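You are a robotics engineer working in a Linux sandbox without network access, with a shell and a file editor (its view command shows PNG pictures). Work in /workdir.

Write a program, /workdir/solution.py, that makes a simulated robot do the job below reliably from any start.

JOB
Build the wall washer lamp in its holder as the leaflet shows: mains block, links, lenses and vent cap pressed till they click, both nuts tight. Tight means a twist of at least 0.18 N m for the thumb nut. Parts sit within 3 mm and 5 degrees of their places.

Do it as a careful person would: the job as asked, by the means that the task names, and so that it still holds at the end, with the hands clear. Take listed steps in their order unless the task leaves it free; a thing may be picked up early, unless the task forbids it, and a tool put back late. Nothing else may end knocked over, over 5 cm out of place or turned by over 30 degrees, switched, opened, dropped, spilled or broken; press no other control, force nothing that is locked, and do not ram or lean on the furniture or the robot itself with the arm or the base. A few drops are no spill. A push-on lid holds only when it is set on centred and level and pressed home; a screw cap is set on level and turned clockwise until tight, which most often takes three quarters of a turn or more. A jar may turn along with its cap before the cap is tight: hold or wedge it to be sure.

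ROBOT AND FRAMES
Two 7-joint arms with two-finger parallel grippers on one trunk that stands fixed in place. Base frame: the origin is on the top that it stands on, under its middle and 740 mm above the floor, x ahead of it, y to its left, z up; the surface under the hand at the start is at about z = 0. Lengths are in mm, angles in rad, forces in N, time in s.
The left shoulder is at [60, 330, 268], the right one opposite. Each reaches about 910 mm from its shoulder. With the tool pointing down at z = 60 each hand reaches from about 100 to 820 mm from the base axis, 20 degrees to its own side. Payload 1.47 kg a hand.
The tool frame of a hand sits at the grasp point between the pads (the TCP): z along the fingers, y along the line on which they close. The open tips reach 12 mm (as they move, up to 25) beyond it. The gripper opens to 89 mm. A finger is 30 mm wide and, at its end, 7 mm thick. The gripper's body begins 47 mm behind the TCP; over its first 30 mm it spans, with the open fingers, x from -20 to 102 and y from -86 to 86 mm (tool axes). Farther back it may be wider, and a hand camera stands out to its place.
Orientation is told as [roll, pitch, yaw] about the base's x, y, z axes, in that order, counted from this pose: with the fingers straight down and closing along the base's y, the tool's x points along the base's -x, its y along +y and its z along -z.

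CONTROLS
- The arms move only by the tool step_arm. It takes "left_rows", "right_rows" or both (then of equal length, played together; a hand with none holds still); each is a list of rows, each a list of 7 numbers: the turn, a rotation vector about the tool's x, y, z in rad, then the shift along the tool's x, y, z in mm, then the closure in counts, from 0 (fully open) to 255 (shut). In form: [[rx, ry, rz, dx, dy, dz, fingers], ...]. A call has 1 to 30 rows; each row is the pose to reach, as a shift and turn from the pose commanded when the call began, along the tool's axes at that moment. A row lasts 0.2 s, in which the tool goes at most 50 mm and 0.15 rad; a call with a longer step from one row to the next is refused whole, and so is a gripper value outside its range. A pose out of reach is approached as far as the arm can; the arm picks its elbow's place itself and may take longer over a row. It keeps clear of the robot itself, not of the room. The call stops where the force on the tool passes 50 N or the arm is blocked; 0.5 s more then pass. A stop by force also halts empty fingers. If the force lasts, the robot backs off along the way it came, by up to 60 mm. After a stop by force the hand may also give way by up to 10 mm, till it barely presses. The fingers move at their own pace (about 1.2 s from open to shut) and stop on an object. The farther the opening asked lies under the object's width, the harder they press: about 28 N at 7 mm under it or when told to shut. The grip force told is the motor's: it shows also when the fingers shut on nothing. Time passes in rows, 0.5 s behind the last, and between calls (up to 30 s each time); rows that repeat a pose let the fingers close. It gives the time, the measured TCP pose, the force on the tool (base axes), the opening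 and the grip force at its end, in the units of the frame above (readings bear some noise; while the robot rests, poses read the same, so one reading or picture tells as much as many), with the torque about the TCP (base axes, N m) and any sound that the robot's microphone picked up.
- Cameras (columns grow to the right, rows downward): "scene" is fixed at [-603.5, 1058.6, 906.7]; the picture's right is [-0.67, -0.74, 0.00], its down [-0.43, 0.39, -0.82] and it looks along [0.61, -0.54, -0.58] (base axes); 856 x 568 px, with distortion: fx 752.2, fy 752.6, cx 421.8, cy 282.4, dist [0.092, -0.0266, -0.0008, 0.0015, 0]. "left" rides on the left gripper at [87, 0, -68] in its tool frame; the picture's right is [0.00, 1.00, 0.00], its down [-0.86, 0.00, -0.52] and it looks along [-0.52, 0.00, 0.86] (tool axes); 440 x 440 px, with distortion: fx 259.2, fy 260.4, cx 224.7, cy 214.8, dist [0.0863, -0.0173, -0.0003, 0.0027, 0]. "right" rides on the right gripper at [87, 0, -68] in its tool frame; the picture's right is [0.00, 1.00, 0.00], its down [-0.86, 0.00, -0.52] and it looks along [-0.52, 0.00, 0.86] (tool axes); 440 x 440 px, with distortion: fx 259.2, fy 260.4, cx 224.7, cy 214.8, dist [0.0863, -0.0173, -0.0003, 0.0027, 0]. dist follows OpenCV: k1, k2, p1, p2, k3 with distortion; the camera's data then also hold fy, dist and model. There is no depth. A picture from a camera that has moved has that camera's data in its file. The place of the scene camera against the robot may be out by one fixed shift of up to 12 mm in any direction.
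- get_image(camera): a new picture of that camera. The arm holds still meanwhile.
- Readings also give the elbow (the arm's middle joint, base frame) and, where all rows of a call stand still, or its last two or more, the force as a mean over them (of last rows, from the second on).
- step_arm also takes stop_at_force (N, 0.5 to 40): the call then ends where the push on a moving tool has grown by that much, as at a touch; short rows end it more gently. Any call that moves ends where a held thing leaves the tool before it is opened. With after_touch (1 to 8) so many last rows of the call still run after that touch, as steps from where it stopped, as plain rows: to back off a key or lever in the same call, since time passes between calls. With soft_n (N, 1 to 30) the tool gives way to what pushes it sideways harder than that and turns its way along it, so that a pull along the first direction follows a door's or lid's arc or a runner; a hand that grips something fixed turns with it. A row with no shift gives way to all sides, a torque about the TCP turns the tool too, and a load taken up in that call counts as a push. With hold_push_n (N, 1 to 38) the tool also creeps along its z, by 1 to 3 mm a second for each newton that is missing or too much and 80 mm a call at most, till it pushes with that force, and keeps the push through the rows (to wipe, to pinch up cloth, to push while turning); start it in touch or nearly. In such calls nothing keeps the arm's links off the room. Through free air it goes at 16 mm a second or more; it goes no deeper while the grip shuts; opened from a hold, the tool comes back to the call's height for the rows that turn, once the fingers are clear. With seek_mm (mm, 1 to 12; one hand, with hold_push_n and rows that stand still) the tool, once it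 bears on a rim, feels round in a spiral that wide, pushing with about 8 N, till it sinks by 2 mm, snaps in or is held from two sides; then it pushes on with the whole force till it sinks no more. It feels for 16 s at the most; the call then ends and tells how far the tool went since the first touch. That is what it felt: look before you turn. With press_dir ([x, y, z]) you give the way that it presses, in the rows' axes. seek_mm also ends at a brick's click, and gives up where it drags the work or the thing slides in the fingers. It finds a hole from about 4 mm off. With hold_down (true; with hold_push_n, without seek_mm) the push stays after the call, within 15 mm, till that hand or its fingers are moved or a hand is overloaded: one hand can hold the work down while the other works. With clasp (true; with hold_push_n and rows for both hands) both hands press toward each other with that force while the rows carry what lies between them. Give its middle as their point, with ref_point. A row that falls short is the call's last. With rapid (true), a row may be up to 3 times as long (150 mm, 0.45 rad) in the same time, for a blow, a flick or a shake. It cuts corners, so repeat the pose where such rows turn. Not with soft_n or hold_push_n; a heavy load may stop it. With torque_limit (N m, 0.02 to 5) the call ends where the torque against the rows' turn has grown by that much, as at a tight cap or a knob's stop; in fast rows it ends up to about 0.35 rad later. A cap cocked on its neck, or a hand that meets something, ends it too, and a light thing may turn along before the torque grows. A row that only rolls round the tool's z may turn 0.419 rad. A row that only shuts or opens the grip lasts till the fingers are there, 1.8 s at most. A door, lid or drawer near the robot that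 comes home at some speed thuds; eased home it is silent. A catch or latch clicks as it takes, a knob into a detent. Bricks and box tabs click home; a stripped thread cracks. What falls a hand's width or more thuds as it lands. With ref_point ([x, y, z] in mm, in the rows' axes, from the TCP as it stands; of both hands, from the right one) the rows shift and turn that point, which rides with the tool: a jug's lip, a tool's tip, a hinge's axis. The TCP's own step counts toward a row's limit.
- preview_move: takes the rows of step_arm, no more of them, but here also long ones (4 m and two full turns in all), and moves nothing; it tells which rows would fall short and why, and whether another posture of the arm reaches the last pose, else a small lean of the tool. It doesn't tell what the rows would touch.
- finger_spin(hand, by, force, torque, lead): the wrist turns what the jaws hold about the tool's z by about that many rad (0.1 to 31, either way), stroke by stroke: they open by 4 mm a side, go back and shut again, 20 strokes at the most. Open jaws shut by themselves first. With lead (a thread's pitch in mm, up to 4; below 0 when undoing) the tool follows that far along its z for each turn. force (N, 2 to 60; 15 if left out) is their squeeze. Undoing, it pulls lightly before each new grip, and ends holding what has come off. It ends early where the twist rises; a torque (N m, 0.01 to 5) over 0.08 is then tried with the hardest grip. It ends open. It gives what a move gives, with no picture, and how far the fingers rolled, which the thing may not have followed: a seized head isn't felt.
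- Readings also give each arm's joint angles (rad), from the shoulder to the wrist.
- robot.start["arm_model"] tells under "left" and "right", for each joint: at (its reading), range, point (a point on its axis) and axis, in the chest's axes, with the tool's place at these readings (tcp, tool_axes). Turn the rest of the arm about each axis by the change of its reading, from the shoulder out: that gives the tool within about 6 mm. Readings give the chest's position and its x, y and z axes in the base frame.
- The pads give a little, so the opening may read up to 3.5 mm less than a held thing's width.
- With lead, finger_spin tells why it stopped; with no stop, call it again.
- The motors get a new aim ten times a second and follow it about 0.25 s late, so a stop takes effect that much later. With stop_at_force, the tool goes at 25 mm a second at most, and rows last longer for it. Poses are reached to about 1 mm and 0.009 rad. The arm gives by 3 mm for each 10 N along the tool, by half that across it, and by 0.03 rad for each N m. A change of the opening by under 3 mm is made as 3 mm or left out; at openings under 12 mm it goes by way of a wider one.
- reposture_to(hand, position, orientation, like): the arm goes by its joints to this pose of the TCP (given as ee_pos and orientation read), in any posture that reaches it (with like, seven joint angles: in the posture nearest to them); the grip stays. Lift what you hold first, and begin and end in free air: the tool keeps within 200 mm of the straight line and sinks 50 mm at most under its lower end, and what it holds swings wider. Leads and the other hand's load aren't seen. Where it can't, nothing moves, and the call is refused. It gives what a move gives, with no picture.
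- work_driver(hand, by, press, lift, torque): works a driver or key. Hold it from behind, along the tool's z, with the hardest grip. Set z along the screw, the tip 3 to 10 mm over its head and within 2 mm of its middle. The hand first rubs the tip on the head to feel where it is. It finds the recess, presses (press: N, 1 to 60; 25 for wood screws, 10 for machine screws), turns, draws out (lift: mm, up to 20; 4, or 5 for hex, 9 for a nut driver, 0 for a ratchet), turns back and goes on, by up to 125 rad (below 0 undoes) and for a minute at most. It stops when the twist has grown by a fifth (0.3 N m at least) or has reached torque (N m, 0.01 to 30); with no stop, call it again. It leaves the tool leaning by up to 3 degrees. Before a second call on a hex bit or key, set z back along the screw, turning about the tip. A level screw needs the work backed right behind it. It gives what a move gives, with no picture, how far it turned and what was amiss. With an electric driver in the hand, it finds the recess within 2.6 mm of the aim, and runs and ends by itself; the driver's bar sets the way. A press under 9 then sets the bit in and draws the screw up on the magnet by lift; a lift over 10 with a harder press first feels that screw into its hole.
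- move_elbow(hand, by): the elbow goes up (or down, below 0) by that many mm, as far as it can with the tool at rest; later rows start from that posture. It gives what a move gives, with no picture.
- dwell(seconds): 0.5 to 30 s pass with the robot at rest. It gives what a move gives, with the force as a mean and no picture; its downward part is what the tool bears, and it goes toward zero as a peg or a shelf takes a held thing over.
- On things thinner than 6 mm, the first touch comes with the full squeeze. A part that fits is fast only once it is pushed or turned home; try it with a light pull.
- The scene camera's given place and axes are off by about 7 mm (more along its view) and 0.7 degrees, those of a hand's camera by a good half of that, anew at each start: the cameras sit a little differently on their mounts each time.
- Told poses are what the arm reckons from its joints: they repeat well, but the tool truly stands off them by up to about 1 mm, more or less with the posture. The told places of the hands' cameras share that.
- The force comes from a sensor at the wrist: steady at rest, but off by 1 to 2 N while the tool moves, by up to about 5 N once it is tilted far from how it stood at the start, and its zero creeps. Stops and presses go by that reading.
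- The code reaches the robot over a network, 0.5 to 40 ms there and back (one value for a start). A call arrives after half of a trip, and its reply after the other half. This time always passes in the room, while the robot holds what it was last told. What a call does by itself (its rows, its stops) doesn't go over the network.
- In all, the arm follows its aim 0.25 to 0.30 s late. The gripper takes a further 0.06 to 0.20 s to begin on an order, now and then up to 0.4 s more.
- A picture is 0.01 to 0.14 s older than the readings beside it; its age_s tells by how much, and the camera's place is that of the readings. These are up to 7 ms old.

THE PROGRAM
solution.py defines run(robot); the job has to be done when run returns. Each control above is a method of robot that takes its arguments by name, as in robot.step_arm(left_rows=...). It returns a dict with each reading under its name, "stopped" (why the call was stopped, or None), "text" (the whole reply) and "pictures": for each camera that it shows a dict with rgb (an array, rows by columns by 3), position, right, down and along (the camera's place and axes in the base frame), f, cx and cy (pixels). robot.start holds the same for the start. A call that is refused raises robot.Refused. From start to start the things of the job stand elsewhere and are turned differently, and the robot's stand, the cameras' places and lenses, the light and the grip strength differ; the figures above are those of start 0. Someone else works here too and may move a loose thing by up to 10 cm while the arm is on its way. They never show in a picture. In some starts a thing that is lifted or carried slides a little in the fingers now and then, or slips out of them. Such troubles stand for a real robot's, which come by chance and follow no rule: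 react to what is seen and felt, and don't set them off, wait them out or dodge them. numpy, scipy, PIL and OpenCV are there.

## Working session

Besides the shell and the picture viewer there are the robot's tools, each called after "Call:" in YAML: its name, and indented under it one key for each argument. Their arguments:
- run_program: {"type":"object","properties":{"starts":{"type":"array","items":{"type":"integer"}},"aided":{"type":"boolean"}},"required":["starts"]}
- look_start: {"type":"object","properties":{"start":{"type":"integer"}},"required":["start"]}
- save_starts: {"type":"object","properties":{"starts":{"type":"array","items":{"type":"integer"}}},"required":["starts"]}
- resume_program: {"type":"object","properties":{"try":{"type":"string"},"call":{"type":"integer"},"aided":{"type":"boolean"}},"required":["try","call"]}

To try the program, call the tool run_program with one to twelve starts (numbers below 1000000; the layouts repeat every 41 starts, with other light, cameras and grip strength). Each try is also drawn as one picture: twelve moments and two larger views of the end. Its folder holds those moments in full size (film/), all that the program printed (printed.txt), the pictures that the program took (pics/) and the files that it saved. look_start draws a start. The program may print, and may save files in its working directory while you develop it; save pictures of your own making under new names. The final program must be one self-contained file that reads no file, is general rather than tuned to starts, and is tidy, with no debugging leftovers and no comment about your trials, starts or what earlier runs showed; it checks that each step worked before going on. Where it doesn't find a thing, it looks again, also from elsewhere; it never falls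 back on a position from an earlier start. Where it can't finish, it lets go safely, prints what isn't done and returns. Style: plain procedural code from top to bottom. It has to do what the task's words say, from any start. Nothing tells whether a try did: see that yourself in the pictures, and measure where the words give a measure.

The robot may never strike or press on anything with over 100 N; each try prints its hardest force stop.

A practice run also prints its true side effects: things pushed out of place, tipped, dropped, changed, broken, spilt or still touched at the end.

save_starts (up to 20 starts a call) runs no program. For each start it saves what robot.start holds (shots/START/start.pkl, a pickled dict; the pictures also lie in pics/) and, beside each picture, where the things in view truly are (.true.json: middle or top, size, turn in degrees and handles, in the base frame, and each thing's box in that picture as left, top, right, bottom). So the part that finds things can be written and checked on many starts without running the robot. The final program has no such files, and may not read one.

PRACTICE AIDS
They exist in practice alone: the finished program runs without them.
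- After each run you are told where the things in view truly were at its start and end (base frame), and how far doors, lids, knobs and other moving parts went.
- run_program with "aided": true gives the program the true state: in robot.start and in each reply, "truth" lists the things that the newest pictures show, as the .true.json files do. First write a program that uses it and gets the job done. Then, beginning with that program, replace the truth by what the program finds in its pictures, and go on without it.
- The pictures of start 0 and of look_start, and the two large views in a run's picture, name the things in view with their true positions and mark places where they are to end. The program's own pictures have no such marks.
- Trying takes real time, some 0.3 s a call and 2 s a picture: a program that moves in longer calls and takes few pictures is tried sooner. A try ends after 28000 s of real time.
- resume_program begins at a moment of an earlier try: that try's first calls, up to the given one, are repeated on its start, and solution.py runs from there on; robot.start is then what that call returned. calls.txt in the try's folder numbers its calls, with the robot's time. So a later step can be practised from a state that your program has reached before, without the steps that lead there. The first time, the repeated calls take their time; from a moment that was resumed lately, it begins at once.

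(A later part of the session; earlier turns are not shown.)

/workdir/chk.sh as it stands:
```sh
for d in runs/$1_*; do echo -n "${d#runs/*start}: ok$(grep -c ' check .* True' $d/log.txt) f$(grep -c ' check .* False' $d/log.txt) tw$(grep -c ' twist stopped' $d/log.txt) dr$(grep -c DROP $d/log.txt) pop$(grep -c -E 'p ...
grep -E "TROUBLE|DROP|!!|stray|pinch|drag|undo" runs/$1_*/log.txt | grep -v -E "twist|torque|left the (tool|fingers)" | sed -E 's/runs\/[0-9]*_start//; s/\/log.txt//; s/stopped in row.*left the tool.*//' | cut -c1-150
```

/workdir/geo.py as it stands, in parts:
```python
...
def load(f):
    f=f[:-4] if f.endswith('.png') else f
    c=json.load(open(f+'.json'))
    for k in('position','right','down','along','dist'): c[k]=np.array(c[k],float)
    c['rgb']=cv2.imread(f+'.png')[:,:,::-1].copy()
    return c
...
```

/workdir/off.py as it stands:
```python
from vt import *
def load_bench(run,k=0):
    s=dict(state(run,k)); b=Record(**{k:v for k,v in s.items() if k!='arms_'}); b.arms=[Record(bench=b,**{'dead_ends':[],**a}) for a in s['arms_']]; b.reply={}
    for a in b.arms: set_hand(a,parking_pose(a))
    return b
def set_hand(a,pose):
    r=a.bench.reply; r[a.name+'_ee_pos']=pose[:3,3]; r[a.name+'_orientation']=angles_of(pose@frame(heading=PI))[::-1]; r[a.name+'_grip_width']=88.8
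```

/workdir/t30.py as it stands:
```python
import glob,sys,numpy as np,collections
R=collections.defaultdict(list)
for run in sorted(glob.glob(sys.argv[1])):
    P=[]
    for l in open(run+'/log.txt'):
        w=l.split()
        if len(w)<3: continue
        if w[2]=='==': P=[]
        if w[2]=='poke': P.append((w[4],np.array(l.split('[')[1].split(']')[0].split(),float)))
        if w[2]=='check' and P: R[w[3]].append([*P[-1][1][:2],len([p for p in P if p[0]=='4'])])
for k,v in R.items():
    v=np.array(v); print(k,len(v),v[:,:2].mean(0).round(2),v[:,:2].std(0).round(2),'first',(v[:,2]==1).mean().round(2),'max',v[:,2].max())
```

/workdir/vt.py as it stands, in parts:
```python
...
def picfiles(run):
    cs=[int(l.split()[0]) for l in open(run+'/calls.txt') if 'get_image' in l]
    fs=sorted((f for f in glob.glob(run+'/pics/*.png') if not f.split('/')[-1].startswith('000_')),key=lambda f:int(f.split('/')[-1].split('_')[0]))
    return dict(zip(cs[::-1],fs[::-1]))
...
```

```bash
cd /workdir && bash chk.sh 044 | cut -c1-220 | head -70; python3 t30.py 'runs/044_*'; grep -n "" runs/044_start240/log.txt | tail -150 | cut -c1-220 | head -90
```

```text
205: ok18 f0 tw2 dr0 pop0 | 210: ok18 f0 tw2 dr1 pop0 | 215: ok18 f0 tw2 dr2 pop0 | 220: ok18 f0 tw2 dr0 pop0 | 225: ok18 f0 tw2 dr0 pop0 | 230: ok18 f0 tw2 dr1 pop0 | 235: ok18 f0 tw2 dr0 pop0 | 240: ok7 f0 tw0 dr1 pop0
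205:575 881 TROUBLE no room for the fingers at the lens
210:201 318 DROP red module [431.2 391.3  96. ] 33.90 None
210:211 328 stray red module [-142.73  157.7     7.  ] 146 4 
210:217 338 pinch [-152.55  171.66   61.4 ] 120.00 34.43 16.74 0.00
210:256 382 stray red module [-122.42  157.47    3.  ] 676 1 
210:261 400 pinch [-127.16  172.81   26.2 ] 105.00 0.36 47.54 42.00
210:275 424 TROUBLE the red module is out of reach
210:684 1040 TROUBLE no room for the fingers at the lens
215:127 209 TROUBLE the mains block has been moved
215:135 221 TROUBLE the mains block is not where it was
215:201 323 stray red module [-109.12   71.24   11.  ] 2346 60 
215:206 337 pinch [-100.75   85.71   27.8 ] 60.00 0.28 49.89 42.50
215:940 1717 TROUBLE the vent cap lies otherwise than it seemed
220:120 193 TROUBLE the driver has been moved
220:130 207 TROUBLE the driver is not where it was
220:337 521 TROUBLE the blue module has been moved
230:88 148 TROUBLE the driver is not where it was
235:398 586 TROUBLE the fingers did not close on the link
235:505 734 TROUBLE the link is not where it was
240:437 667 TROUBLE the link is not where it was
240:449 686 TROUBLE the link lies otherwise than it seemed
240:468 717 TROUBLE the link lies otherwise than it seemed
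240:468 717 stray link [-397.68 -178.15    3.  ] 355 0 
240:468 717 TROUBLE the link is out of reach
240:484 743 TROUBLE the link lies otherwise than it seemed
240:503 774 TROUBLE the link lies otherwise than it seemed
240:503 774 stray link [-397.69 -180.24    3.  ] 357 0 
240:503 774 TROUBLE the link is out of reach
240:519 802 TROUBLE the link lies otherwise than it seemed
240:522 805 TROUBLE the link lies otherwise than it seemed
240:524 805 TROUBLE the link lies otherwise than it seemed
240:542 838 TROUBLE the link lies otherwise than it seemed
240:542 838 stray link [-397.33 -181.56    3.  ] 355 0 
240:542 838 TROUBLE the link is out of reach
240:558 864 TROUBLE the link lies otherwise than it seemed
240:577 895 TROUBLE the link lies otherwise than it seemed
240:577 895 stray link [-395.81 -182.64    3.  ] 356 0 
240:577 895 TROUBLE the link is out of reach
240:593 922 TROUBLE the link lies otherwise than it seemed
240:610 942 TROUBLE the fingers did not close on the link
240:614 947 TROUBLE the link lies otherwise than it seemed
240:620 958 TROUBLE the link lies otherwise than it seemed
240:640 990 TROUBLE FINAL the link lies otherwise than it seemed
driver 8 [ 0.31 -0.02] [0.47 0.26] first 0.88 max 3.0
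mains 8 [0.07 0.04] [0.38 0.36] first 1.0 max 1.0
red 8 [-0.31 -0.15] [0.51 0.2 ] first 0.88 max 7.0
green 8 [ 0.1  -0.16] [0.37 0.45] first 1.0 max 1.0
blue 8 [-0.05 -0.04] [0.33 0.21] first 0.88 max 2.0
link 23 [ 0.11 -0.16] [0.45 0.31] first 0.87 max 6.0
reflector 21 [ 0.12 -0.09] [0.31 0.28] first 0.95 max 2.0
lens 21 [0.02 0.03] [0.37 0.45] first 0.95 max 2.0
cover 7 [-0.06  0.1 ] [0.5  0.37] first 0.57 max 9.0
nut 14 [-0.17  0.24] [0.44 0.44] first 0.93 max 3.0
vent 7 [-0.06 -0.18] [0.38 0.22] first 1.0 max 1.0
71:290 448 looked blue module [301.48 318.82] (([301.51 316.67] 0.00 0.70 )) (0.70)
72:295 454 pregrasp [0.24 0.52] 0.96 58 22.48
73:297 458 gripped 42.00 23.00 [-0.15  0.12 -0.24] 
74:302 465 hover 0 (0 0 0) 0 
75:309 476 poke 0 4 [-0.13 -0.02 -0.3 ] 0.05 
76:314 485 top blue module [ 0.22 -0.42 -0.66]
77:315 486 check blue module True 
78:320 491 checkpoint 5 real 339
79:320 491 == plan link left [270.06 483.05] 53
80:323 495 gauge post 0.93 [-0.65 -1.54  0.  ] 
81:323 495 straighten left [ 0.99 -0.62 -0.31  3.   -0.27  0.76 -0.65]
82:329 503 looked link [270.06 483.05] (([271.63 481.8 ] 0.00 0.98 )) (0.98)
83:335 510 pregrasp [-0.65 -1.1 ] 1.00 32 22.69
84:337 514 gripped 16.00 25.00 [ 0.32  0.09 -0.57] 
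85:343 525 hover 0 (0 0 0) 0 
86:350 534 poke 0 4 [ 0.21  0.58 10.9 ] -0.18 
87:355 541 slide link 1.10
88:359 545 poke 0 4 [0.61 0.29 9.  ] -0.18 
89:360 548 poke 0 10 [0.51 0.19 2.4 ] -0.18 
90:361 550 press 12 [235.   97.1  65. ] 
91:362 552 press 20 [234.8  96.8  64. ] heard: snap
92:364 555 check link True 
93:368 559 checkpoint 6 real 371
94:368 559 relay link left [107.45 230.29] [-40.15  24.64] 126.59 16.00 29.02
95:368 559 straighten left [ 0.51 -1.07  0.65  2.71  0.44  1.18  0.49]
96:374 568 looked link [107.45 230.29] (([107.71 228.82] 0.00 0.99 )) (0.99)
97:379 575 pregrasp [ 1.36 -0.82] 1.00 32 25.22
98:382 581 gripped 16.00 21.20 [-0.15 -0.34 -0.07] 
99:389 597 put [-0.2   0.2   1.99] [45.84 24.64] [ 0.28 -0.03 -0.25  2.72  0.33  0.83  0.36]
100:391 600 == plan link right [286.18 267.43] 48
101:394 604 straighten left [-0.33 -0.68 -0.58  2.23 -0.35  1.51  0.37]
102:400 612 gauge post 0.85 [-1.23  0.26  0.  ] 
103:405 618 looked link [286.18 267.43] (([288.47 268.32] 0.00 0.95 )) (0.95)
104:411 625 pregrasp [0.17 0.16] 0.98 32 22.69
105:413 629 gripped 16.00 23.30 [ 0.08 -0.11 -0.28] 
106:417 635 hover 0 (0 0 0) 0 
107:419 640 poke 0 4 [-0.13  0.56  8.38] -0.26 
108:420 642 poke 0 10 [-0.53  0.27  1.78] -0.26 
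109:421 644 press 12 [234.5  34.8  64.1] 
110:422 646 press 20 [234.7  34.5  63. ] heard: snap
111:424 649 check link True 
112:428 652 checkpoint 7 real 406
113:428 652 relay link left [173.21 498.51] [33.41 12.61] 202.46 20.00 57.81
114:431 660 straighten right [-2.77  1.16  2.34  2.17 -0.76  1.88  0.85]
115:437 667 looked link [173.21 498.51] () (0.22)
116:437 667 TROUBLE the link is not where it was
117:440 671 search link 1 1 ()
118:443 675 search link 1 1 ()
119:443 675 relay link left [ 62.   411.49] [-29.28  20.63] 102.55 16.00 3.88
120:443 675 straighten left [-0.64 -1.65 -0.51  3.06 -0.82  1.26  0.61]
121:449 686 looked link [ 62.   411.49] (([ 63.84 407.73] 0.00 0.97 )) (0.97)
122:449 686 TROUBLE the link lies otherwise than it seemed
123:449 686 relay skew link left [ 63.84 407.73] [-2.87 20.63] 95.35 24.50 4.12
124:452 688 looked link [ 63.84 407.73] (([ 63.74 407.82] 0.00 0.97 )) (0.97)
125:457 699 pregrasp [0.89 1.55] 0.93 40 24.74
126:459 703 squared 34.38 23.90 24.50
127:461 706 relay link left [ 63.74 407.82] [-2.58 20.63] 103.06 16.00 11.88
128:461 706 straighten left [-0.6  -1.48 -1.31  3.07 -1.04  1.74  0.81]
129:468 717 looked link [ 63.74 407.82] (([ 62.55 408.02] 0.00 0.98 )) (0.98)
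130:468 717 TROUBLE the link lies otherwise than it seemed
131:468 717 stray link [-397.68 -178.15    3.  ] 355 0 
132:468 717 TROUBLE the link is out of reach
133:481 738 search link 1 1 ()
134:481 738 relay link left [ 60.24 410.68] [-30.27  20.63] 101.42 16.00 1.81
135:484 743 identify link ((0 0.59) (180 0.97) (90 0.69) (90 0.69))
136:484 743 looked link [ 60.24 410.68] (([ 62.53 407.81] 180.00 0.97 )) (0.97)
137:484 743 TROUBLE the link lies otherwise than it seemed
138:484 743 relay skew link left [ 62.53 407.81] [-2.47 20.63] 95.38 24.50 4.35
139:487 746 identify link ((0 0.65) (180 0.83) (90 0.72) (90 0.68) (180 0.83))
140:487 746 looked link [ 62.53 407.81] (([ 62.48 407.98] 180.00 0.83 )) (0.83)
141:492 757 pregrasp [0.74 2.65] 0.96 40 24.74
142:494 761 squared 34.38 23.90 24.50
143:496 763 relay link left [ 62.48 407.98] [-2.5  20.63] 103.17 16.00 11.98
144:496 763 straighten left [-0.64 -1.43 -1.28  3.08 -1.01  1.7   0.79]
145:503 774 identify link ((0 0.60) (180 0.95) (90 0.73) (90 0.65) (180 0.95))
146:503 774 looked link [ 62.48 407.98] (([ 60.42 407.89] 180.00 0.95 )) (0.95)
147:503 774 TROUBLE the link lies otherwise than it seemed
148:503 774 stray link [-397.69 -180.24    3.  ] 357 0 
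149:503 774 TROUBLE the link is out of reach
150:516 797 search link 1 1 ()
151:516 797 relay link left [ 58.35 409.56] [-29.49  20.63] 100.53 16.00 0.73
152:519 802 identify link ((0 0.67) (180 0.85) (90 0.75) (90 0.65))
153:519 802 looked link [ 58.35 409.56] (([ 60.68 407.95] 180.00 0.85 )) (0.85)
154:519 802 TROUBLE the link lies otherwise than it seemed
155:519 802 relay skew link left [ 60.68 407.95] [-11.27  20.63] 95.11 22.53 0.07
156:522 805 identify link ((0 0.75) (180 0.79) (90 0.72) (90 0.65) (180 0.79))
157:522 805 looked link [ 60.68 407.95] (([ 60.56 407.93] 180.00 0.79 )) (0.79)
158:522 805 TROUBLE the link lies otherwise than it seemed
159:522 805 relay skew link left [ 60.56 407.93] [-2.38 20.63] 95.46 24.50 4.52
160:524 805 identify link ((0 0.84) (180 0.70) (90 0.79) (90 0.64) (180 0.70))
```

```bash
cd /workdir && grep -n "" runs/044_start240/log.txt | head -70 | cut -c1-900 | grep -E "loose|DROP|TROUBLE|calib|relay|==" ; grep -n "" runs/044_start240/log.txt | tail -62 | cut -c1-200; grep -n DROP runs/044_start240/log.txt
```

```text
1:52 58 calibrated right 18 [ 0.16  0.76 -3.3 ] [-0.37 -0.43 -0.19] [234.53   7.19] -89.76 0.14 0.34
2:74 89 calibrated left 18 [ 0.08 -2.18 -6.96] [ 0.73 -0.26  0.19] [234.95   7.73] -90.84 0.22 0.47
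3:78 122 loose ((nut (96.30 6.30) 1.00) (vent cap (169.90 -199.10) 0.94) (reflector (372.60 -126.60) 0.90) (link (174.70 -161.50) 0.41) (cover (386.20 81.40) 1.00) (mains block (420.60 349.30) 1.00) (driver (404.10 432.50) 0.98) (red module (260.80 312.10) 0.97) (green module (426.80 544.40) 0.95) (link (268.10 481.70) 1.00) (link (173.20 498.50) 0.43) (lens (382.50 -351.30) 1.00) (nut (194.00 -364.20) 0.78) (reflector (420.20 -230.10) 0.62) (lens (117.30 -131.10) 1.00) (lens (11.60 -153.60) 1.00) (link (110.00 228.30) 1.00) (reflector (115.00 57.80) 0.79) (blue module (186.10 369.00) 0.60))
5:78 122 == plan driver left [404.08 432.45] 60
17:117 186 == plan mains block left [419.01 347.16] 64
31:154 248 == plan red module right [266.15 306.92] 26
42:192 305 == plan green module left [426.76 544.42] 64
52:230 364 relay blue module left [185.52 367.86] [10.53 29.79] 132.57 42.00 50.38
58:255 406 == plan blue module left [303.68 315.39] 45
65:276 430 DROP blue module [300.8 316.2  40.9] 32.90 stopped in row 1 (left hand): the held thing left the tool; the commanded pose is now the measured one
66:276 430 TROUBLE the blue module left the fingers
68:284 440 == plan blue module left [301.48 318.82] 43
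159:522 805 relay skew link left [ 60.56 407.93] [-2.38 20.63] 95.46 24.50 4.52
160:524 805 identify link ((0 0.84) (180 0.70) (90 0.79) (90 0.64) (180 0.70))
161:524 805 looked link [ 60.56 407.93] (([ 60.72 407.71] 0.00 0.84 )) (0.84)
162:524 805 TROUBLE the link lies otherwise than it seemed
163:524 805 relay skew link left [ 60.72 407.71] [-2.6  20.63] 95.24 24.50 4.06
164:526 805 identify link ((0 0.78) (180 0.76) (90 0.71) (90 0.66))
165:526 805 looked link [ 60.72 407.71] (([ 60.71 407.72] 0.00 0.78 )) (0.78)
166:531 820 pregrasp [0.87 1.94] 0.91 40 24.74
167:533 824 squared 34.38 23.90 24.50
168:535 826 relay link left [ 60.71 407.72] [-2.35 20.63] 102.88 16.00 11.75
169:535 826 straighten left [-0.64 -1.47 -1.3   3.08 -1.03  1.74  0.81]
170:542 838 identify link ((0 0.71) (180 0.82) (90 0.69) (90 0.71))
171:542 838 looked link [ 60.71 407.72] (([ 59.24 407.62] 180.00 0.82 )) (0.82)
172:542 838 TROUBLE the link lies otherwise than it seemed
173:542 838 stray link [-397.33 -181.56    3.  ] 355 0 
174:542 838 TROUBLE the link is out of reach
175:555 860 search link 1 1 ()
176:555 860 relay skew link left [ 57.31 408.26] [-12.17  20.63] 95.39 22.53 0.10
177:558 864 identify link ((0 0.68) (180 0.86) (90 0.73) (90 0.65))
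178:558 864 looked link [ 57.31 408.26] (([ 59.31 408.03] 180.00 0.86 )) (0.86)
179:558 864 TROUBLE the link lies otherwise than it seemed
180:558 864 relay skew link left [ 59.31 408.03] [-10.99  20.63] 95.21 22.53 0.34
181:561 867 identify link ((0 0.59) (180 0.97) (90 0.76) (90 0.64) (180 0.97))
182:561 867 looked link [ 59.31 408.03] (([ 59.57 408.02] 180.00 0.97 )) (0.97)
183:566 878 pregrasp [0.46 2.69] 0.96 39 24.76
184:568 882 squared 22.92 16.00 22.53
185:570 884 relay link left [ 59.57 408.02] [-10.35  20.63] 102.67 16.00 10.76
186:570 884 straighten left [-0.62 -1.33 -1.21  3.09 -0.98  1.63  0.65]
187:577 895 identify link ((0 0.91) (180 0.67) (90 0.67) (90 0.78) (180 0.67))
188:577 895 looked link [ 59.57 408.02] (([ 57.97 406.16] 0.00 0.91 )) (0.91)
189:577 895 TROUBLE the link lies otherwise than it seemed
190:577 895 stray link [-395.81 -182.64    3.  ] 356 0 
191:577 895 TROUBLE the link is out of reach
192:590 917 search link 1 1 ()
193:590 917 relay link left [ 55.4 408.7] [-13.23  20.63] 103.14 16.00 10.64
194:593 922 identify link ((0 0.77) (180 0.80) (90 0.68) (90 0.77))
195:593 922 looked link [ 55.4 408.7] (([ 58.19 406.33] 180.00 0.80 )) (0.80)
196:593 922 TROUBLE the link lies otherwise than it seemed
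197:593 922 relay link left [ 58.19 406.33] [-11.93  20.63] 100.82 16.00 8.68
198:596 924 identify link ((0 0.69) (180 0.88) (90 0.76) (90 0.78) (180 0.88))
199:596 924 looked link [ 58.19 406.33] (([ 57.95 406.27] 180.00 0.88 )) (0.88)
200:601 934 pregrasp [0.34 2.15] 0.96 32 25.21
201:608 940 width 6.50 16.00
202:610 942 TROUBLE the fingers did not close on the link
203:610 942 relay skew link left [ 57.95 406.27] [ 5.44 20.63] 93.77 22.53 0.28
204:614 947 identify link ((0 0.87) (180 0.73) (90 0.79) (90 0.88) (180 0.73))
205:614 947 looked link [ 57.95 406.27] (([ 51.65 413.58] 90.00 0.88 )) (0.88)
206:614 947 TROUBLE the link lies otherwise than it seemed
207:614 947 relay link left [ 51.65 413.58] [-14.23  29.79] 106.07 14.00 10.67
208:614 947 straighten left [-2.04 -1.31  0.65  2.76  0.63  1.62  1.08]
209:620 958 identify link ((0 0.66) (180 0.90) (90 0.70) (90 0.78) (90 0.78))
210:620 958 looked link [ 51.65 413.58] (([ 58.05 406.15] 180.00 0.90 )) (0.90)
211:620 958 TROUBLE the link lies otherwise than it seemed
212:620 958 relay skew link left [ 58.05 406.15] [ 5.54 20.63] 93.65 22.53 0.04
213:623 964 identify link ((0 0.76) (180 0.84) (90 0.82) (90 0.88) (180 0.84))
214:623 964 looked link [ 58.05 406.15] (([ 58.14 410.4 ] 180.00 0.84 )) (0.84)
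215:624 968 straighten left [-2.07 -1.33  0.66  2.76  0.64  1.64  1.06]
216:631 978 pregrasp [ 0.51 -2.06] 0.99 39 24.76
217:638 988 squared 22.92 16.00 22.53
218:640 990 TROUBLE FINAL the link lies otherwise than it seemed
219:643 994 straighten left [-0.18 -0.75 -0.66  2.22 -0.43  1.56  0.47]
220:646 997 end real 599
65:276 430 DROP blue module [300.8 316.2  40.9] 32.90 stopped in row 1 (left hand): the held thing left the tool; the commanded pose is now the measured one
```

View /workdir/runs/044_start240/film.png

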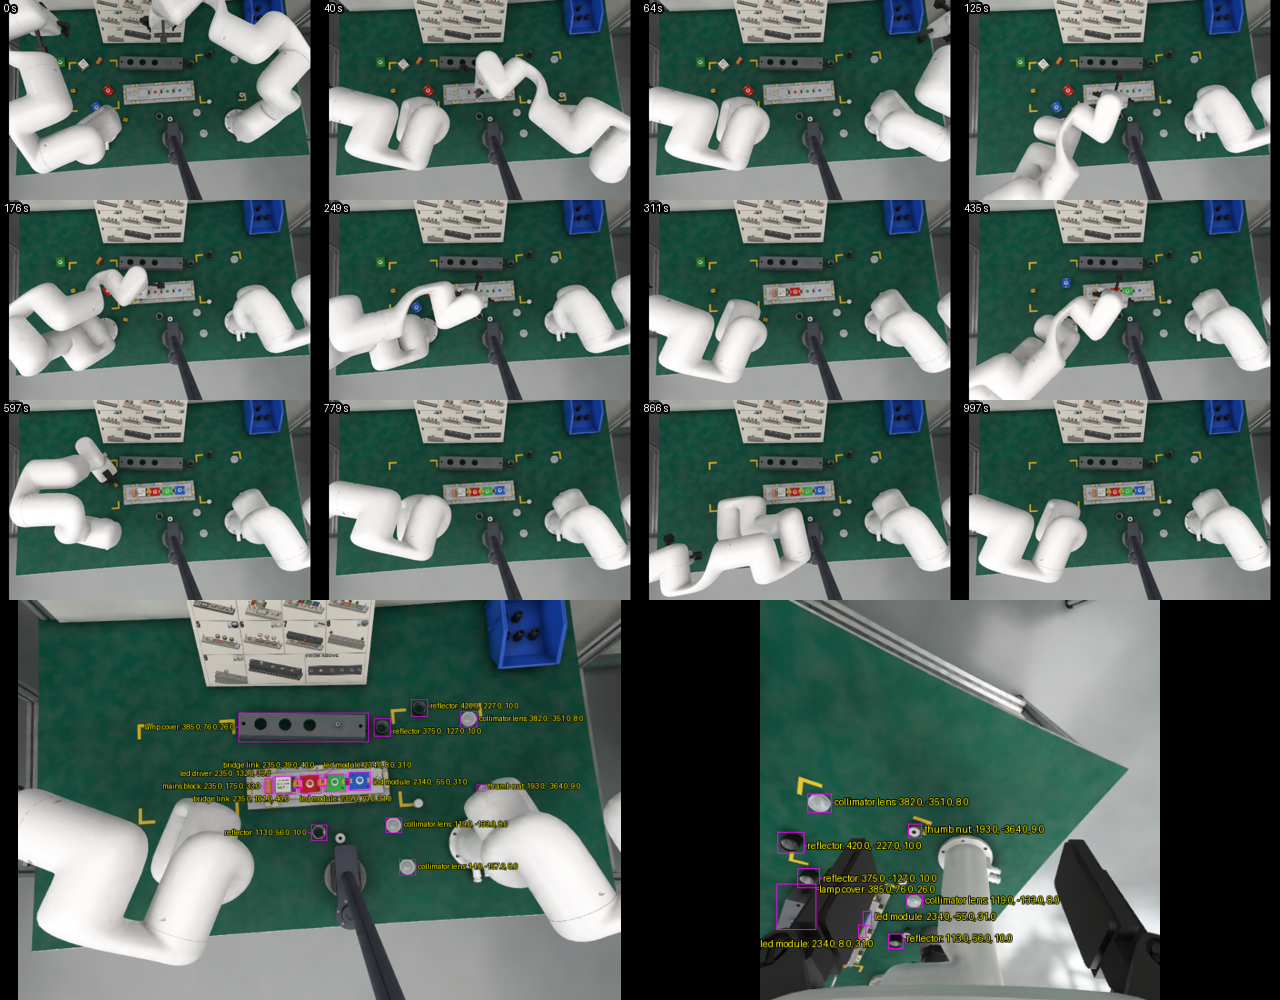

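```bash
cd /workdir && ls shots | tr '\n' ' '; echo; python3 - <<'E'
import json,glob
for s in (35,76):
    seen={}
    for f in glob.glob(f'shots/{s}/pics/*.true.json'):
        for t in json.load(open(f)) if isinstance(json.load(open(f)),list) else json.load(open(f)).get('things',[]):
            if 'link' in t.get('name',''): print(s,f.split('/')[-1],t.get('middle'),t.get('turn'))
E
ls -d runs/*start35 runs/*start76 runs/*start117 2>/dev/null; for d in runs/*start35 runs/*start76; do grep -E "link" $d/log.txt | grep -E "relay|== plan|looked" | cut -c1-160| head -12; done; cat crop.py
```

```text
0 1 10 11 12 13 14 15 16 17 18 19 2 20 21 22 23 24 25 26 27 28 29 3 30 31 32 33 34 35 36 37 38 39 4 5 6 7 8 9 
35 000_scene.true.json None None
35 000_scene.true.json None None
35 000_right.true.json None None
35 000_right.true.json None None
35 000_left.true.json None None
35 000_left.true.json None None
runs/027_start35
runs/029_start35
runs/030_start35
runs/031_start35
runs/035_start76
runs/036_start76
304 432 == plan link left [269.71 482.46] 53
311 442 looked link [269.71 482.46] (([271.91 482.39] 0.00 0.90 | off [-0.4 -0.   0. ] turn 1 tilt 0)) (0.90)
349 491 == plan link left [ 177.55 -163.42] 25
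355 497 looked link [ 177.55 -163.42] () (0.33)
325 451 == plan link left [268.86 482.88] 52
332 461 looked link [268.86 482.88] (([271.58 482.33] 0.00 0.94 | off [-0.4 -0.4  0. ] turn 1 tilt 0)) (0.94)
379 524 relay link left [106.8  229.91] [-41.78  29.79] 122.29 16.00 23.45
386 536 looked link [106.8  229.91] (([107.16 228.3 ] 0.00 0.95 | off [-2.2 -0.7  0. ] turn 1 tilt 0)) (0.95)
403 566 == plan link right [269.43 297.62] 33
415 582 looked link [269.43 297.62] (([269.29 299.16] 0.00 0.97 | off [0.1 0.7 0. ] turn -1 tilt 0)) (0.97)
315 441 == plan link left [269.34 483.32] 50
328 460 looked link [269.34 483.32] (([271.66 482.27] 0.00 0.83 | off [-0.3 -0.3  0. ] turn 1 tilt 0)) (0.83)
356 500 relay skew link left [ 60.27 411.31] [-18.44  20.63] 97.79 22.53 0.37
364 514 looked link [ 60.27 411.31] (([ 63.65 407.97] 0.00 0.93 | off [ 3.1 -0.5  0. ] turn 0 tilt 0)) (0.93)
364 514 relay skew link left [ 63.65 407.97] [-2.7  20.63] 95.59 24.50 4.57
367 518 looked link [ 63.65 407.97] (([ 63.82 407.79] 0.00 0.95 | off [ 3.1 -0.3  0. ] turn -0 tilt 0)) (0.95)
376 535 relay link left [ 63.82 407.79] [-2.08 20.63] 103.05 16.00 11.91
383 546 looked link [ 63.82 407.79] (([ 61.73 408.28] 0.00 0.97 | off [-2.8  0.7  0. ] turn 0 tilt 0)) (0.97)
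383 546 relay skew link left [ 61.73 408.28] [-11.31  20.63] 95.46 22.53 0.60
386 550 looked link [ 61.73 408.28] (([ 61.84 408.3 ] 0.00 0.95 | off [-2.7  0.6  0. ] turn 1 tilt 0)) (0.95)
395 566 relay link left [ 61.84 408.3 ] [-11.    20.63] 102.90 16.00 10.85
402 577 looked link [ 61.84 408.3 ] (([ 59.78 405.47] 0.00 0.97 | off [-1.8  0.7  0. ] turn -0 tilt 0)) (0.97)
329 473 == plan link left [270.68 482.43] 50
342 494 looked link [270.68 482.43] (([271.54 482.38] 0.00 0.98 | off [-0.4 -0.4  0. ] turn 1 tilt 0)) (0.98)
403 572 == plan link left [266.68 488.06] 57
418 590 looked link [266.68 488.06] (([265.64 487.81] 0.00 0.97 | off [-0.2 -0.9  0. ] turn -0 tilt 0)) (0.97)
469 651 relay link left [107.28 227.6 ] [-40.61  24.64] 128.67 16.00 30.14
475 660 looked link [107.28 227.6 ] (([107.01 227.48] 0.00 0.97 | off [-1.4 -0.5  0. ] turn 1 tilt 0)) (0.97)
491 689 == plan link right [283.18 316.53] 35
502 704 looked link [283.18 316.53] (([283.1 316.9] 0.00 0.97 | off [ 0.9 -0.8  0. ] turn 0 tilt 0)) (0.97)
528 738 relay skew link left [ 63.76 409.61] [-6.48 20.63] 97.21 24.50 5.44
534 749 looked link [ 63.76 409.61] (([ 64.87 409.39] 0.00 0.94 | off [ 1.2 -0.5  0. ] turn 1 tilt 0)) (0.94)
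547 770 relay link left [ 64.87 409.39] [-2.15 20.63] 104.79 16.00 13.31
554 781 looked link [ 64.87 409.39] (([ 64.7  409.45] 0.00 0.98 | off [-0.6 -0.1  0. ] turn -0 tilt 0)) (0.98)
from vt import *
def crop(run,call,point=None,k=2,size=330,text=''):
    v=pic('runs/'+run,call); im=v.rgb[:,:,::-1].clip(0,255).astype(np.uint8)
    if point is None: im=cv2.resize(im,(size,size),interpolation=cv2.INTER_AREA)
    else:
        p=project(v,np.array(point,float)); im=cv2.warpAffine(im,np.array([[k,0,size/2-k*p[0]],[0,k,size/2-k*p[1]]]),(size,size),flags=cv2.INTER_CUBIC)
    cv2.putText(im,'%d %s'%(call,text),(3,14),0,0.5,(255,255,0),1); return im
def show(ims,n=4):
    ims=ims+[ims[0]*0]*(-len(ims)%n); cv2.imwrite('v/a.png',np.vstack([np.hstack(ims[i:i+n]) for i in range(0,len(ims),n)]))
def seeing(run,point,a,b):
    out=[]
    for c in sorted(picfiles('runs/'+run)):
        if a<=c<=b:
            v=pic('runs/'+run,c)
            if in_clear_sight(v,project(v,np.array(point,float))): out.append(c)
    return out
```

```bash
cd /workdir && cat > t32.py <<'E'
from off import *
run='runs/044_start240'; F=picfiles(run); ims=[]
for c in (449,452,457,468,484,600,601,614):
    k=max(x for x in F if x<=c); im=cv2.imread(F[k]); cv2.putText(im,str(k),(5,20),0,0.7,(255,255,0),2); ims.append(cv2.resize(im,(400,400)))
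cv2.imwrite('v/a.png',np.vstack([np.hstack(ims[:4]),np.hstack(ims[4:])]))
E
python3 t32.py
```

```text
(no output)
```

View /workdir/v/a.png

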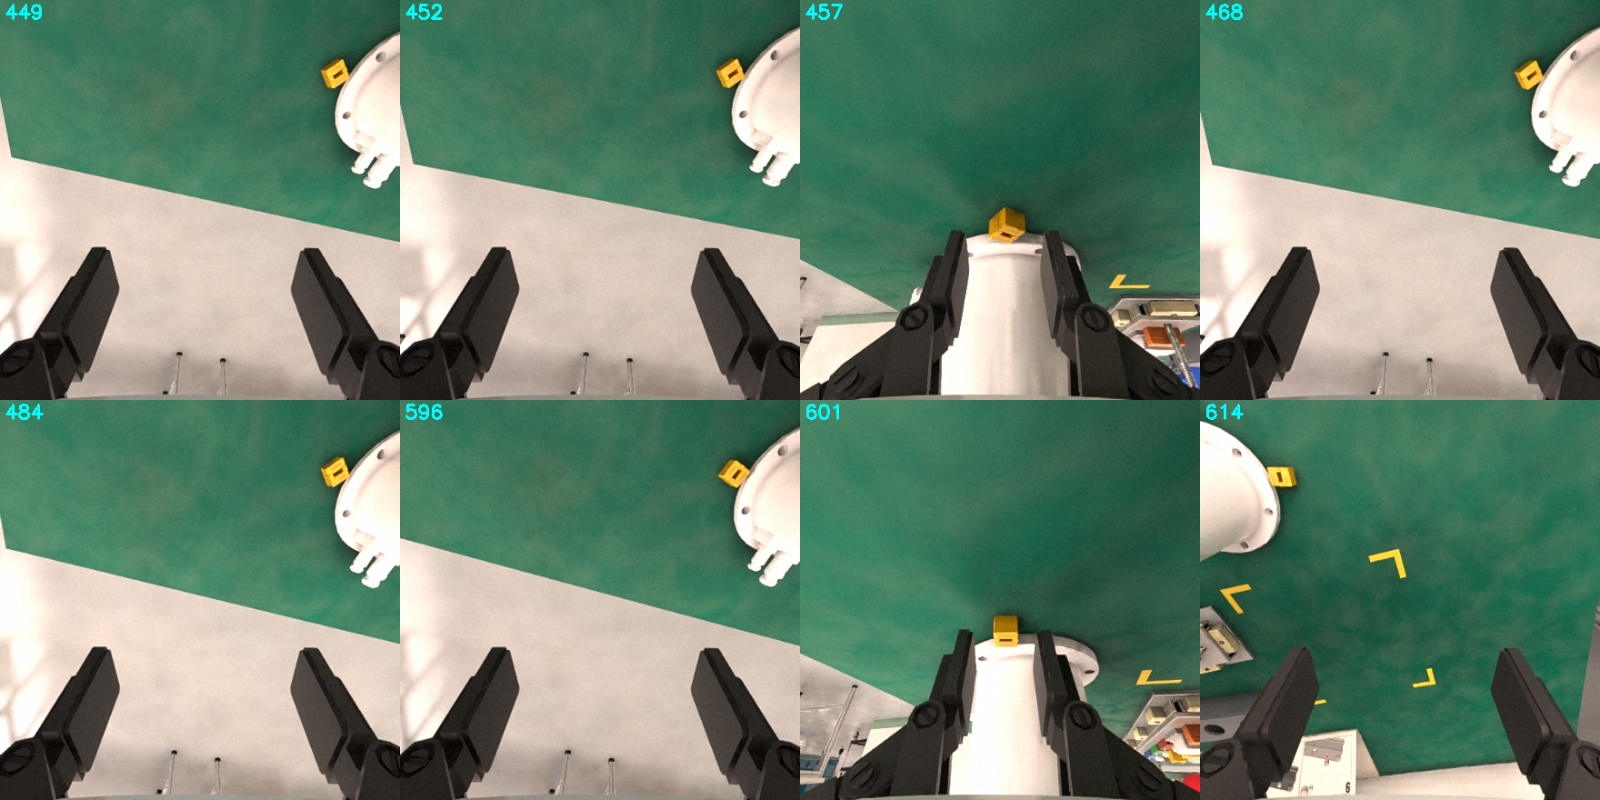

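```bash
cd /workdir && sed -n '455,461p;599,611p' runs/044_start240/calls.txt | cut -c1-260; cat dev.py | head -70; for d in runs/031_start35 runs/035_start76 runs/036_start76; do grep -A12 -E "relay( skew)? link left \[ *[56][0-9]\." $d/log.txt | grep -E "relay|squared|gripped|width|pregrasp|TROUBLE" | cut -c1-150; echo; done
```

```text
455 694.4 s step_arm
456 698.8 s step_arm
457 698.8 s get_image
458 701.6 s step_arm
459 703.1 s step_arm
460 704.5 s step_arm
461 705.5 s step_arm
599 930.4 s step_arm
600 933.6 s step_arm
601 933.6 s get_image
602 934.5 s step_arm
603 935.3 s step_arm
604 936.0 s step_arm
605 936.8 s step_arm
606 937.5 s step_arm
607 938.3 s step_arm
608 939.9 s step_arm
609 941.2 s step_arm
610 942.2 s step_arm
611 942.7 s preview_move


# ---- dev hooks
import os, pickle, time, traceback, glob
np.set_printoptions(precision=2, suppress=True, linewidth=250)
DEV = Record(always_slide=False, calls=0, truth=[], t=0.0, t0=time.time())
def fmt(a):
    if isinstance(a, (float, np.floating)): return "%.2f" % a
    if isinstance(a, (list, tuple)): return "(" + " ".join(fmt(x) for x in a) + ")"
    return str(a)
def note(*a):
    with open("log.txt", "a") as f: print("%d %.0f" % (DEV.calls, DEV.t), *map(fmt, a), file=f)
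def truth_near(pose, name=""):
    key = name.split()[-1] if name else ""
    key = {"block": "mains"}.get(key, key)
    T = [t for t in DEV.truth if key in t["name"]]
    if not T: return ""
    t = min(T, key=lambda t: np.hypot(*(np.array(t["centre"][:2]) - pose[:2, 3])))
    return "| T %s %s yaw %s tilt %s z %s" % (t["name"], t["centre"][:2], t["yaw"], t["tilt"], t["foot_top_z"])
def truth_off(pose, kind):
    key = {"block": "mains"}.get(kind.split()[-1], kind.split()[-1])
    T = [t for t in DEV.truth if key in t["name"]]
    if not T: return ""
    c = place(pose, [-4.5 * (kind == "cover"), 0, SHAPES[kind].height / 2])
    t = min(T, key=lambda t: np.linalg.norm(np.array(t["centre"]) - c))
    d = (np.array(t["centre"]) - c) @ pose[:3, :3]
    if np.linalg.norm(d) > 22: return "| no truth"
    turn = np.degrees(wrap(2 * (np.radians(t["yaw"]) - heading_of(pose))) / 2) if SHAPES[kind].turns else 0
    lean = np.degrees(lean_of(pose))
    return "| off %s turn %.0f tilt %s%s" % (d.round(1), turn if lean < 5 else 0, t["tilt"], " SLIP" if np.linalg.norm(d) > 3.2 or abs(t["tilt"] - lean) > 2.5 else "")
class Spy:
    def __init__(s, r): s.r = r; s.start = r.start; s.Refused = r.Refused
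    def __getattr__(s, n):
        f = getattr(s.r, n)
        def g(**k):
            DEV.calls += 1
            r = f(**k)
            DEV.t = r.get("t", DEV.t)
            if n == "get_image":
                DEV.truth = r.get("truth", [])
                if DEV.truth:
                    with open("truth.txt", "a") as o: print(repr((DEV.calls, DEV.truth)), file=o)
            h = [l for l in r["text"].splitlines() if l.startswith("heard") and "snap" not in l]
            if h or (r.get("stopped") and "as much as was asked" not in r["stopped"]): note("!!", n, h, r.get("stopped"))
            return r
        return g
def dev_checkpoint(bench):
    keep = {k: v for k, v in vars(bench).items() if k not in ("robot", "reply", "arms", "overview")}
    keep["arms_"] = [{k: v for k, v in vars(a).items() if k != "bench"} for a in bench.arms]
    pickle.dump((DEV.calls, keep), open("state_%02d.pkl" % len(bench.built), "wb"))
    note("checkpoint", len(bench.built), "real", round(time.time() - DEV.t0))
def dev_resume(bench):
    if not RESUME: return False
    DEV.calls, keep = pickle.load(open(RESUME, "rb"))
    note("resumed")
    for a, d in zip(bench.arms, keep.pop("arms_")): vars(a).update(d)
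    vars(bench).update(keep)
    if len(bench.tall) < 9 or bench.tall[0].half[2] > 100: bench.tall = robot_blocks(bench.arms) + bench.tall[5:]
    remember_lamp(min(bench.arms, key=lambda arm: arm.parked))
    return True
_run = run
def run(robot):
    spy = Spy(robot)
    if "arm_model" not in spy.start: spy.start = dict(spy.start, arm_model={s: {"point": [[60, y, 0]]} for s, y in (("left", 330), ("right", -330))})
    try: _run(spy)
    except Exception:
        note(traceback.format_exc()); print(traceback.format_exc()[-600:])
    note("end real", round(time.time() - DEV.t0))
# deliberate drops
DEV.drop_p, DEV.drop_lamp, DEV.drop_kinds, DEV.drop_max = 0.0, 0.5, None, 99
356 500 relay skew link left [ 60.27 411.31] [-18.44  20.63] 97.79 22.53 0.37
364 514 TROUBLE the link lies otherwise than it seemed
364 514 relay skew link left [ 63.65 407.97] [-2.7  20.63] 95.59 24.50 4.57
372 528 pregrasp [0.63 2.83] 0.90 40 24.74
374 532 squared 34.38 24.00 24.50
376 535 relay link left [ 63.82 407.79] [-2.08 20.63] 103.05 16.00 11.91
383 546 TROUBLE the link lies otherwise than it seemed
383 546 relay skew link left [ 61.73 408.28] [-11.31  20.63] 95.46 22.53 0.60
391 560 pregrasp [0.93 2.21] 0.93 39 24.76
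393 564 squared 22.92 16.10 22.53
395 566 relay link left [ 61.84 408.3 ] [-11.    20.63] 102.90 16.00 10.85
407 586 pregrasp [0.42 2.02] 0.95 32 25.21
414 592 width 6.80 16.00
416 594 TROUBLE the fingers did not close on the link
416 594 TROUBLE the link is out of reach
424 607 TROUBLE the link is not where it was
670 965 relay link left [ 56.49 407.8 ] [-15.16  20.63] 101.90 16.00 8.85
678 979 pregrasp [0.55 2.78] 0.98 32 25.21
685 985 width 7.70 16.00
687 987 TROUBLE the fingers did not close on the link
687 987 TROUBLE the link is out of reach
736 1063 relay link left [ 56.81 407.48] [-15.02  20.63] 101.59 16.00 8.43
747 1084 pregrasp [1.22 2.17] 0.98 32 25.21
751 1089 gripped 16.10 25.40 [ 0.21 -0.37  0.34] | off [ 1.7 -0.4 -0. ] turn 1 tilt 0
777 1127 pregrasp [ 0.53 -0.12] 0.88 32 22.69


528 738 relay skew link left [ 63.76 409.61] [-6.48 20.63] 97.21 24.50 5.44
542 762 pregrasp [0.13 0.47] 0.91 40 24.74
545 768 squared 34.38 24.40 24.50
547 770 relay link left [ 64.87 409.39] [-2.15 20.63] 104.79 16.00 13.31
554 781 TROUBLE the link lies otherwise than it seemed
554 781 relay link left [ 64.7  409.45] [-27.36  20.63] 101.20 16.00 2.54
562 793 pregrasp [0.4  2.04] 0.77 32 25.21
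565 798 gripped 16.10 22.20 [-0.05  0.09  0.4 ] | off [-0.8 -0.3  0. ] turn -0 tilt 0
591 837 pregrasp [ 0.01 -0.15] 1.00 32 22.69
594 841 gripped 16.10 26.80 [-0.27 -0.38  0.04] | off [1.3 0.4 0. ] turn -0 tilt 0
```

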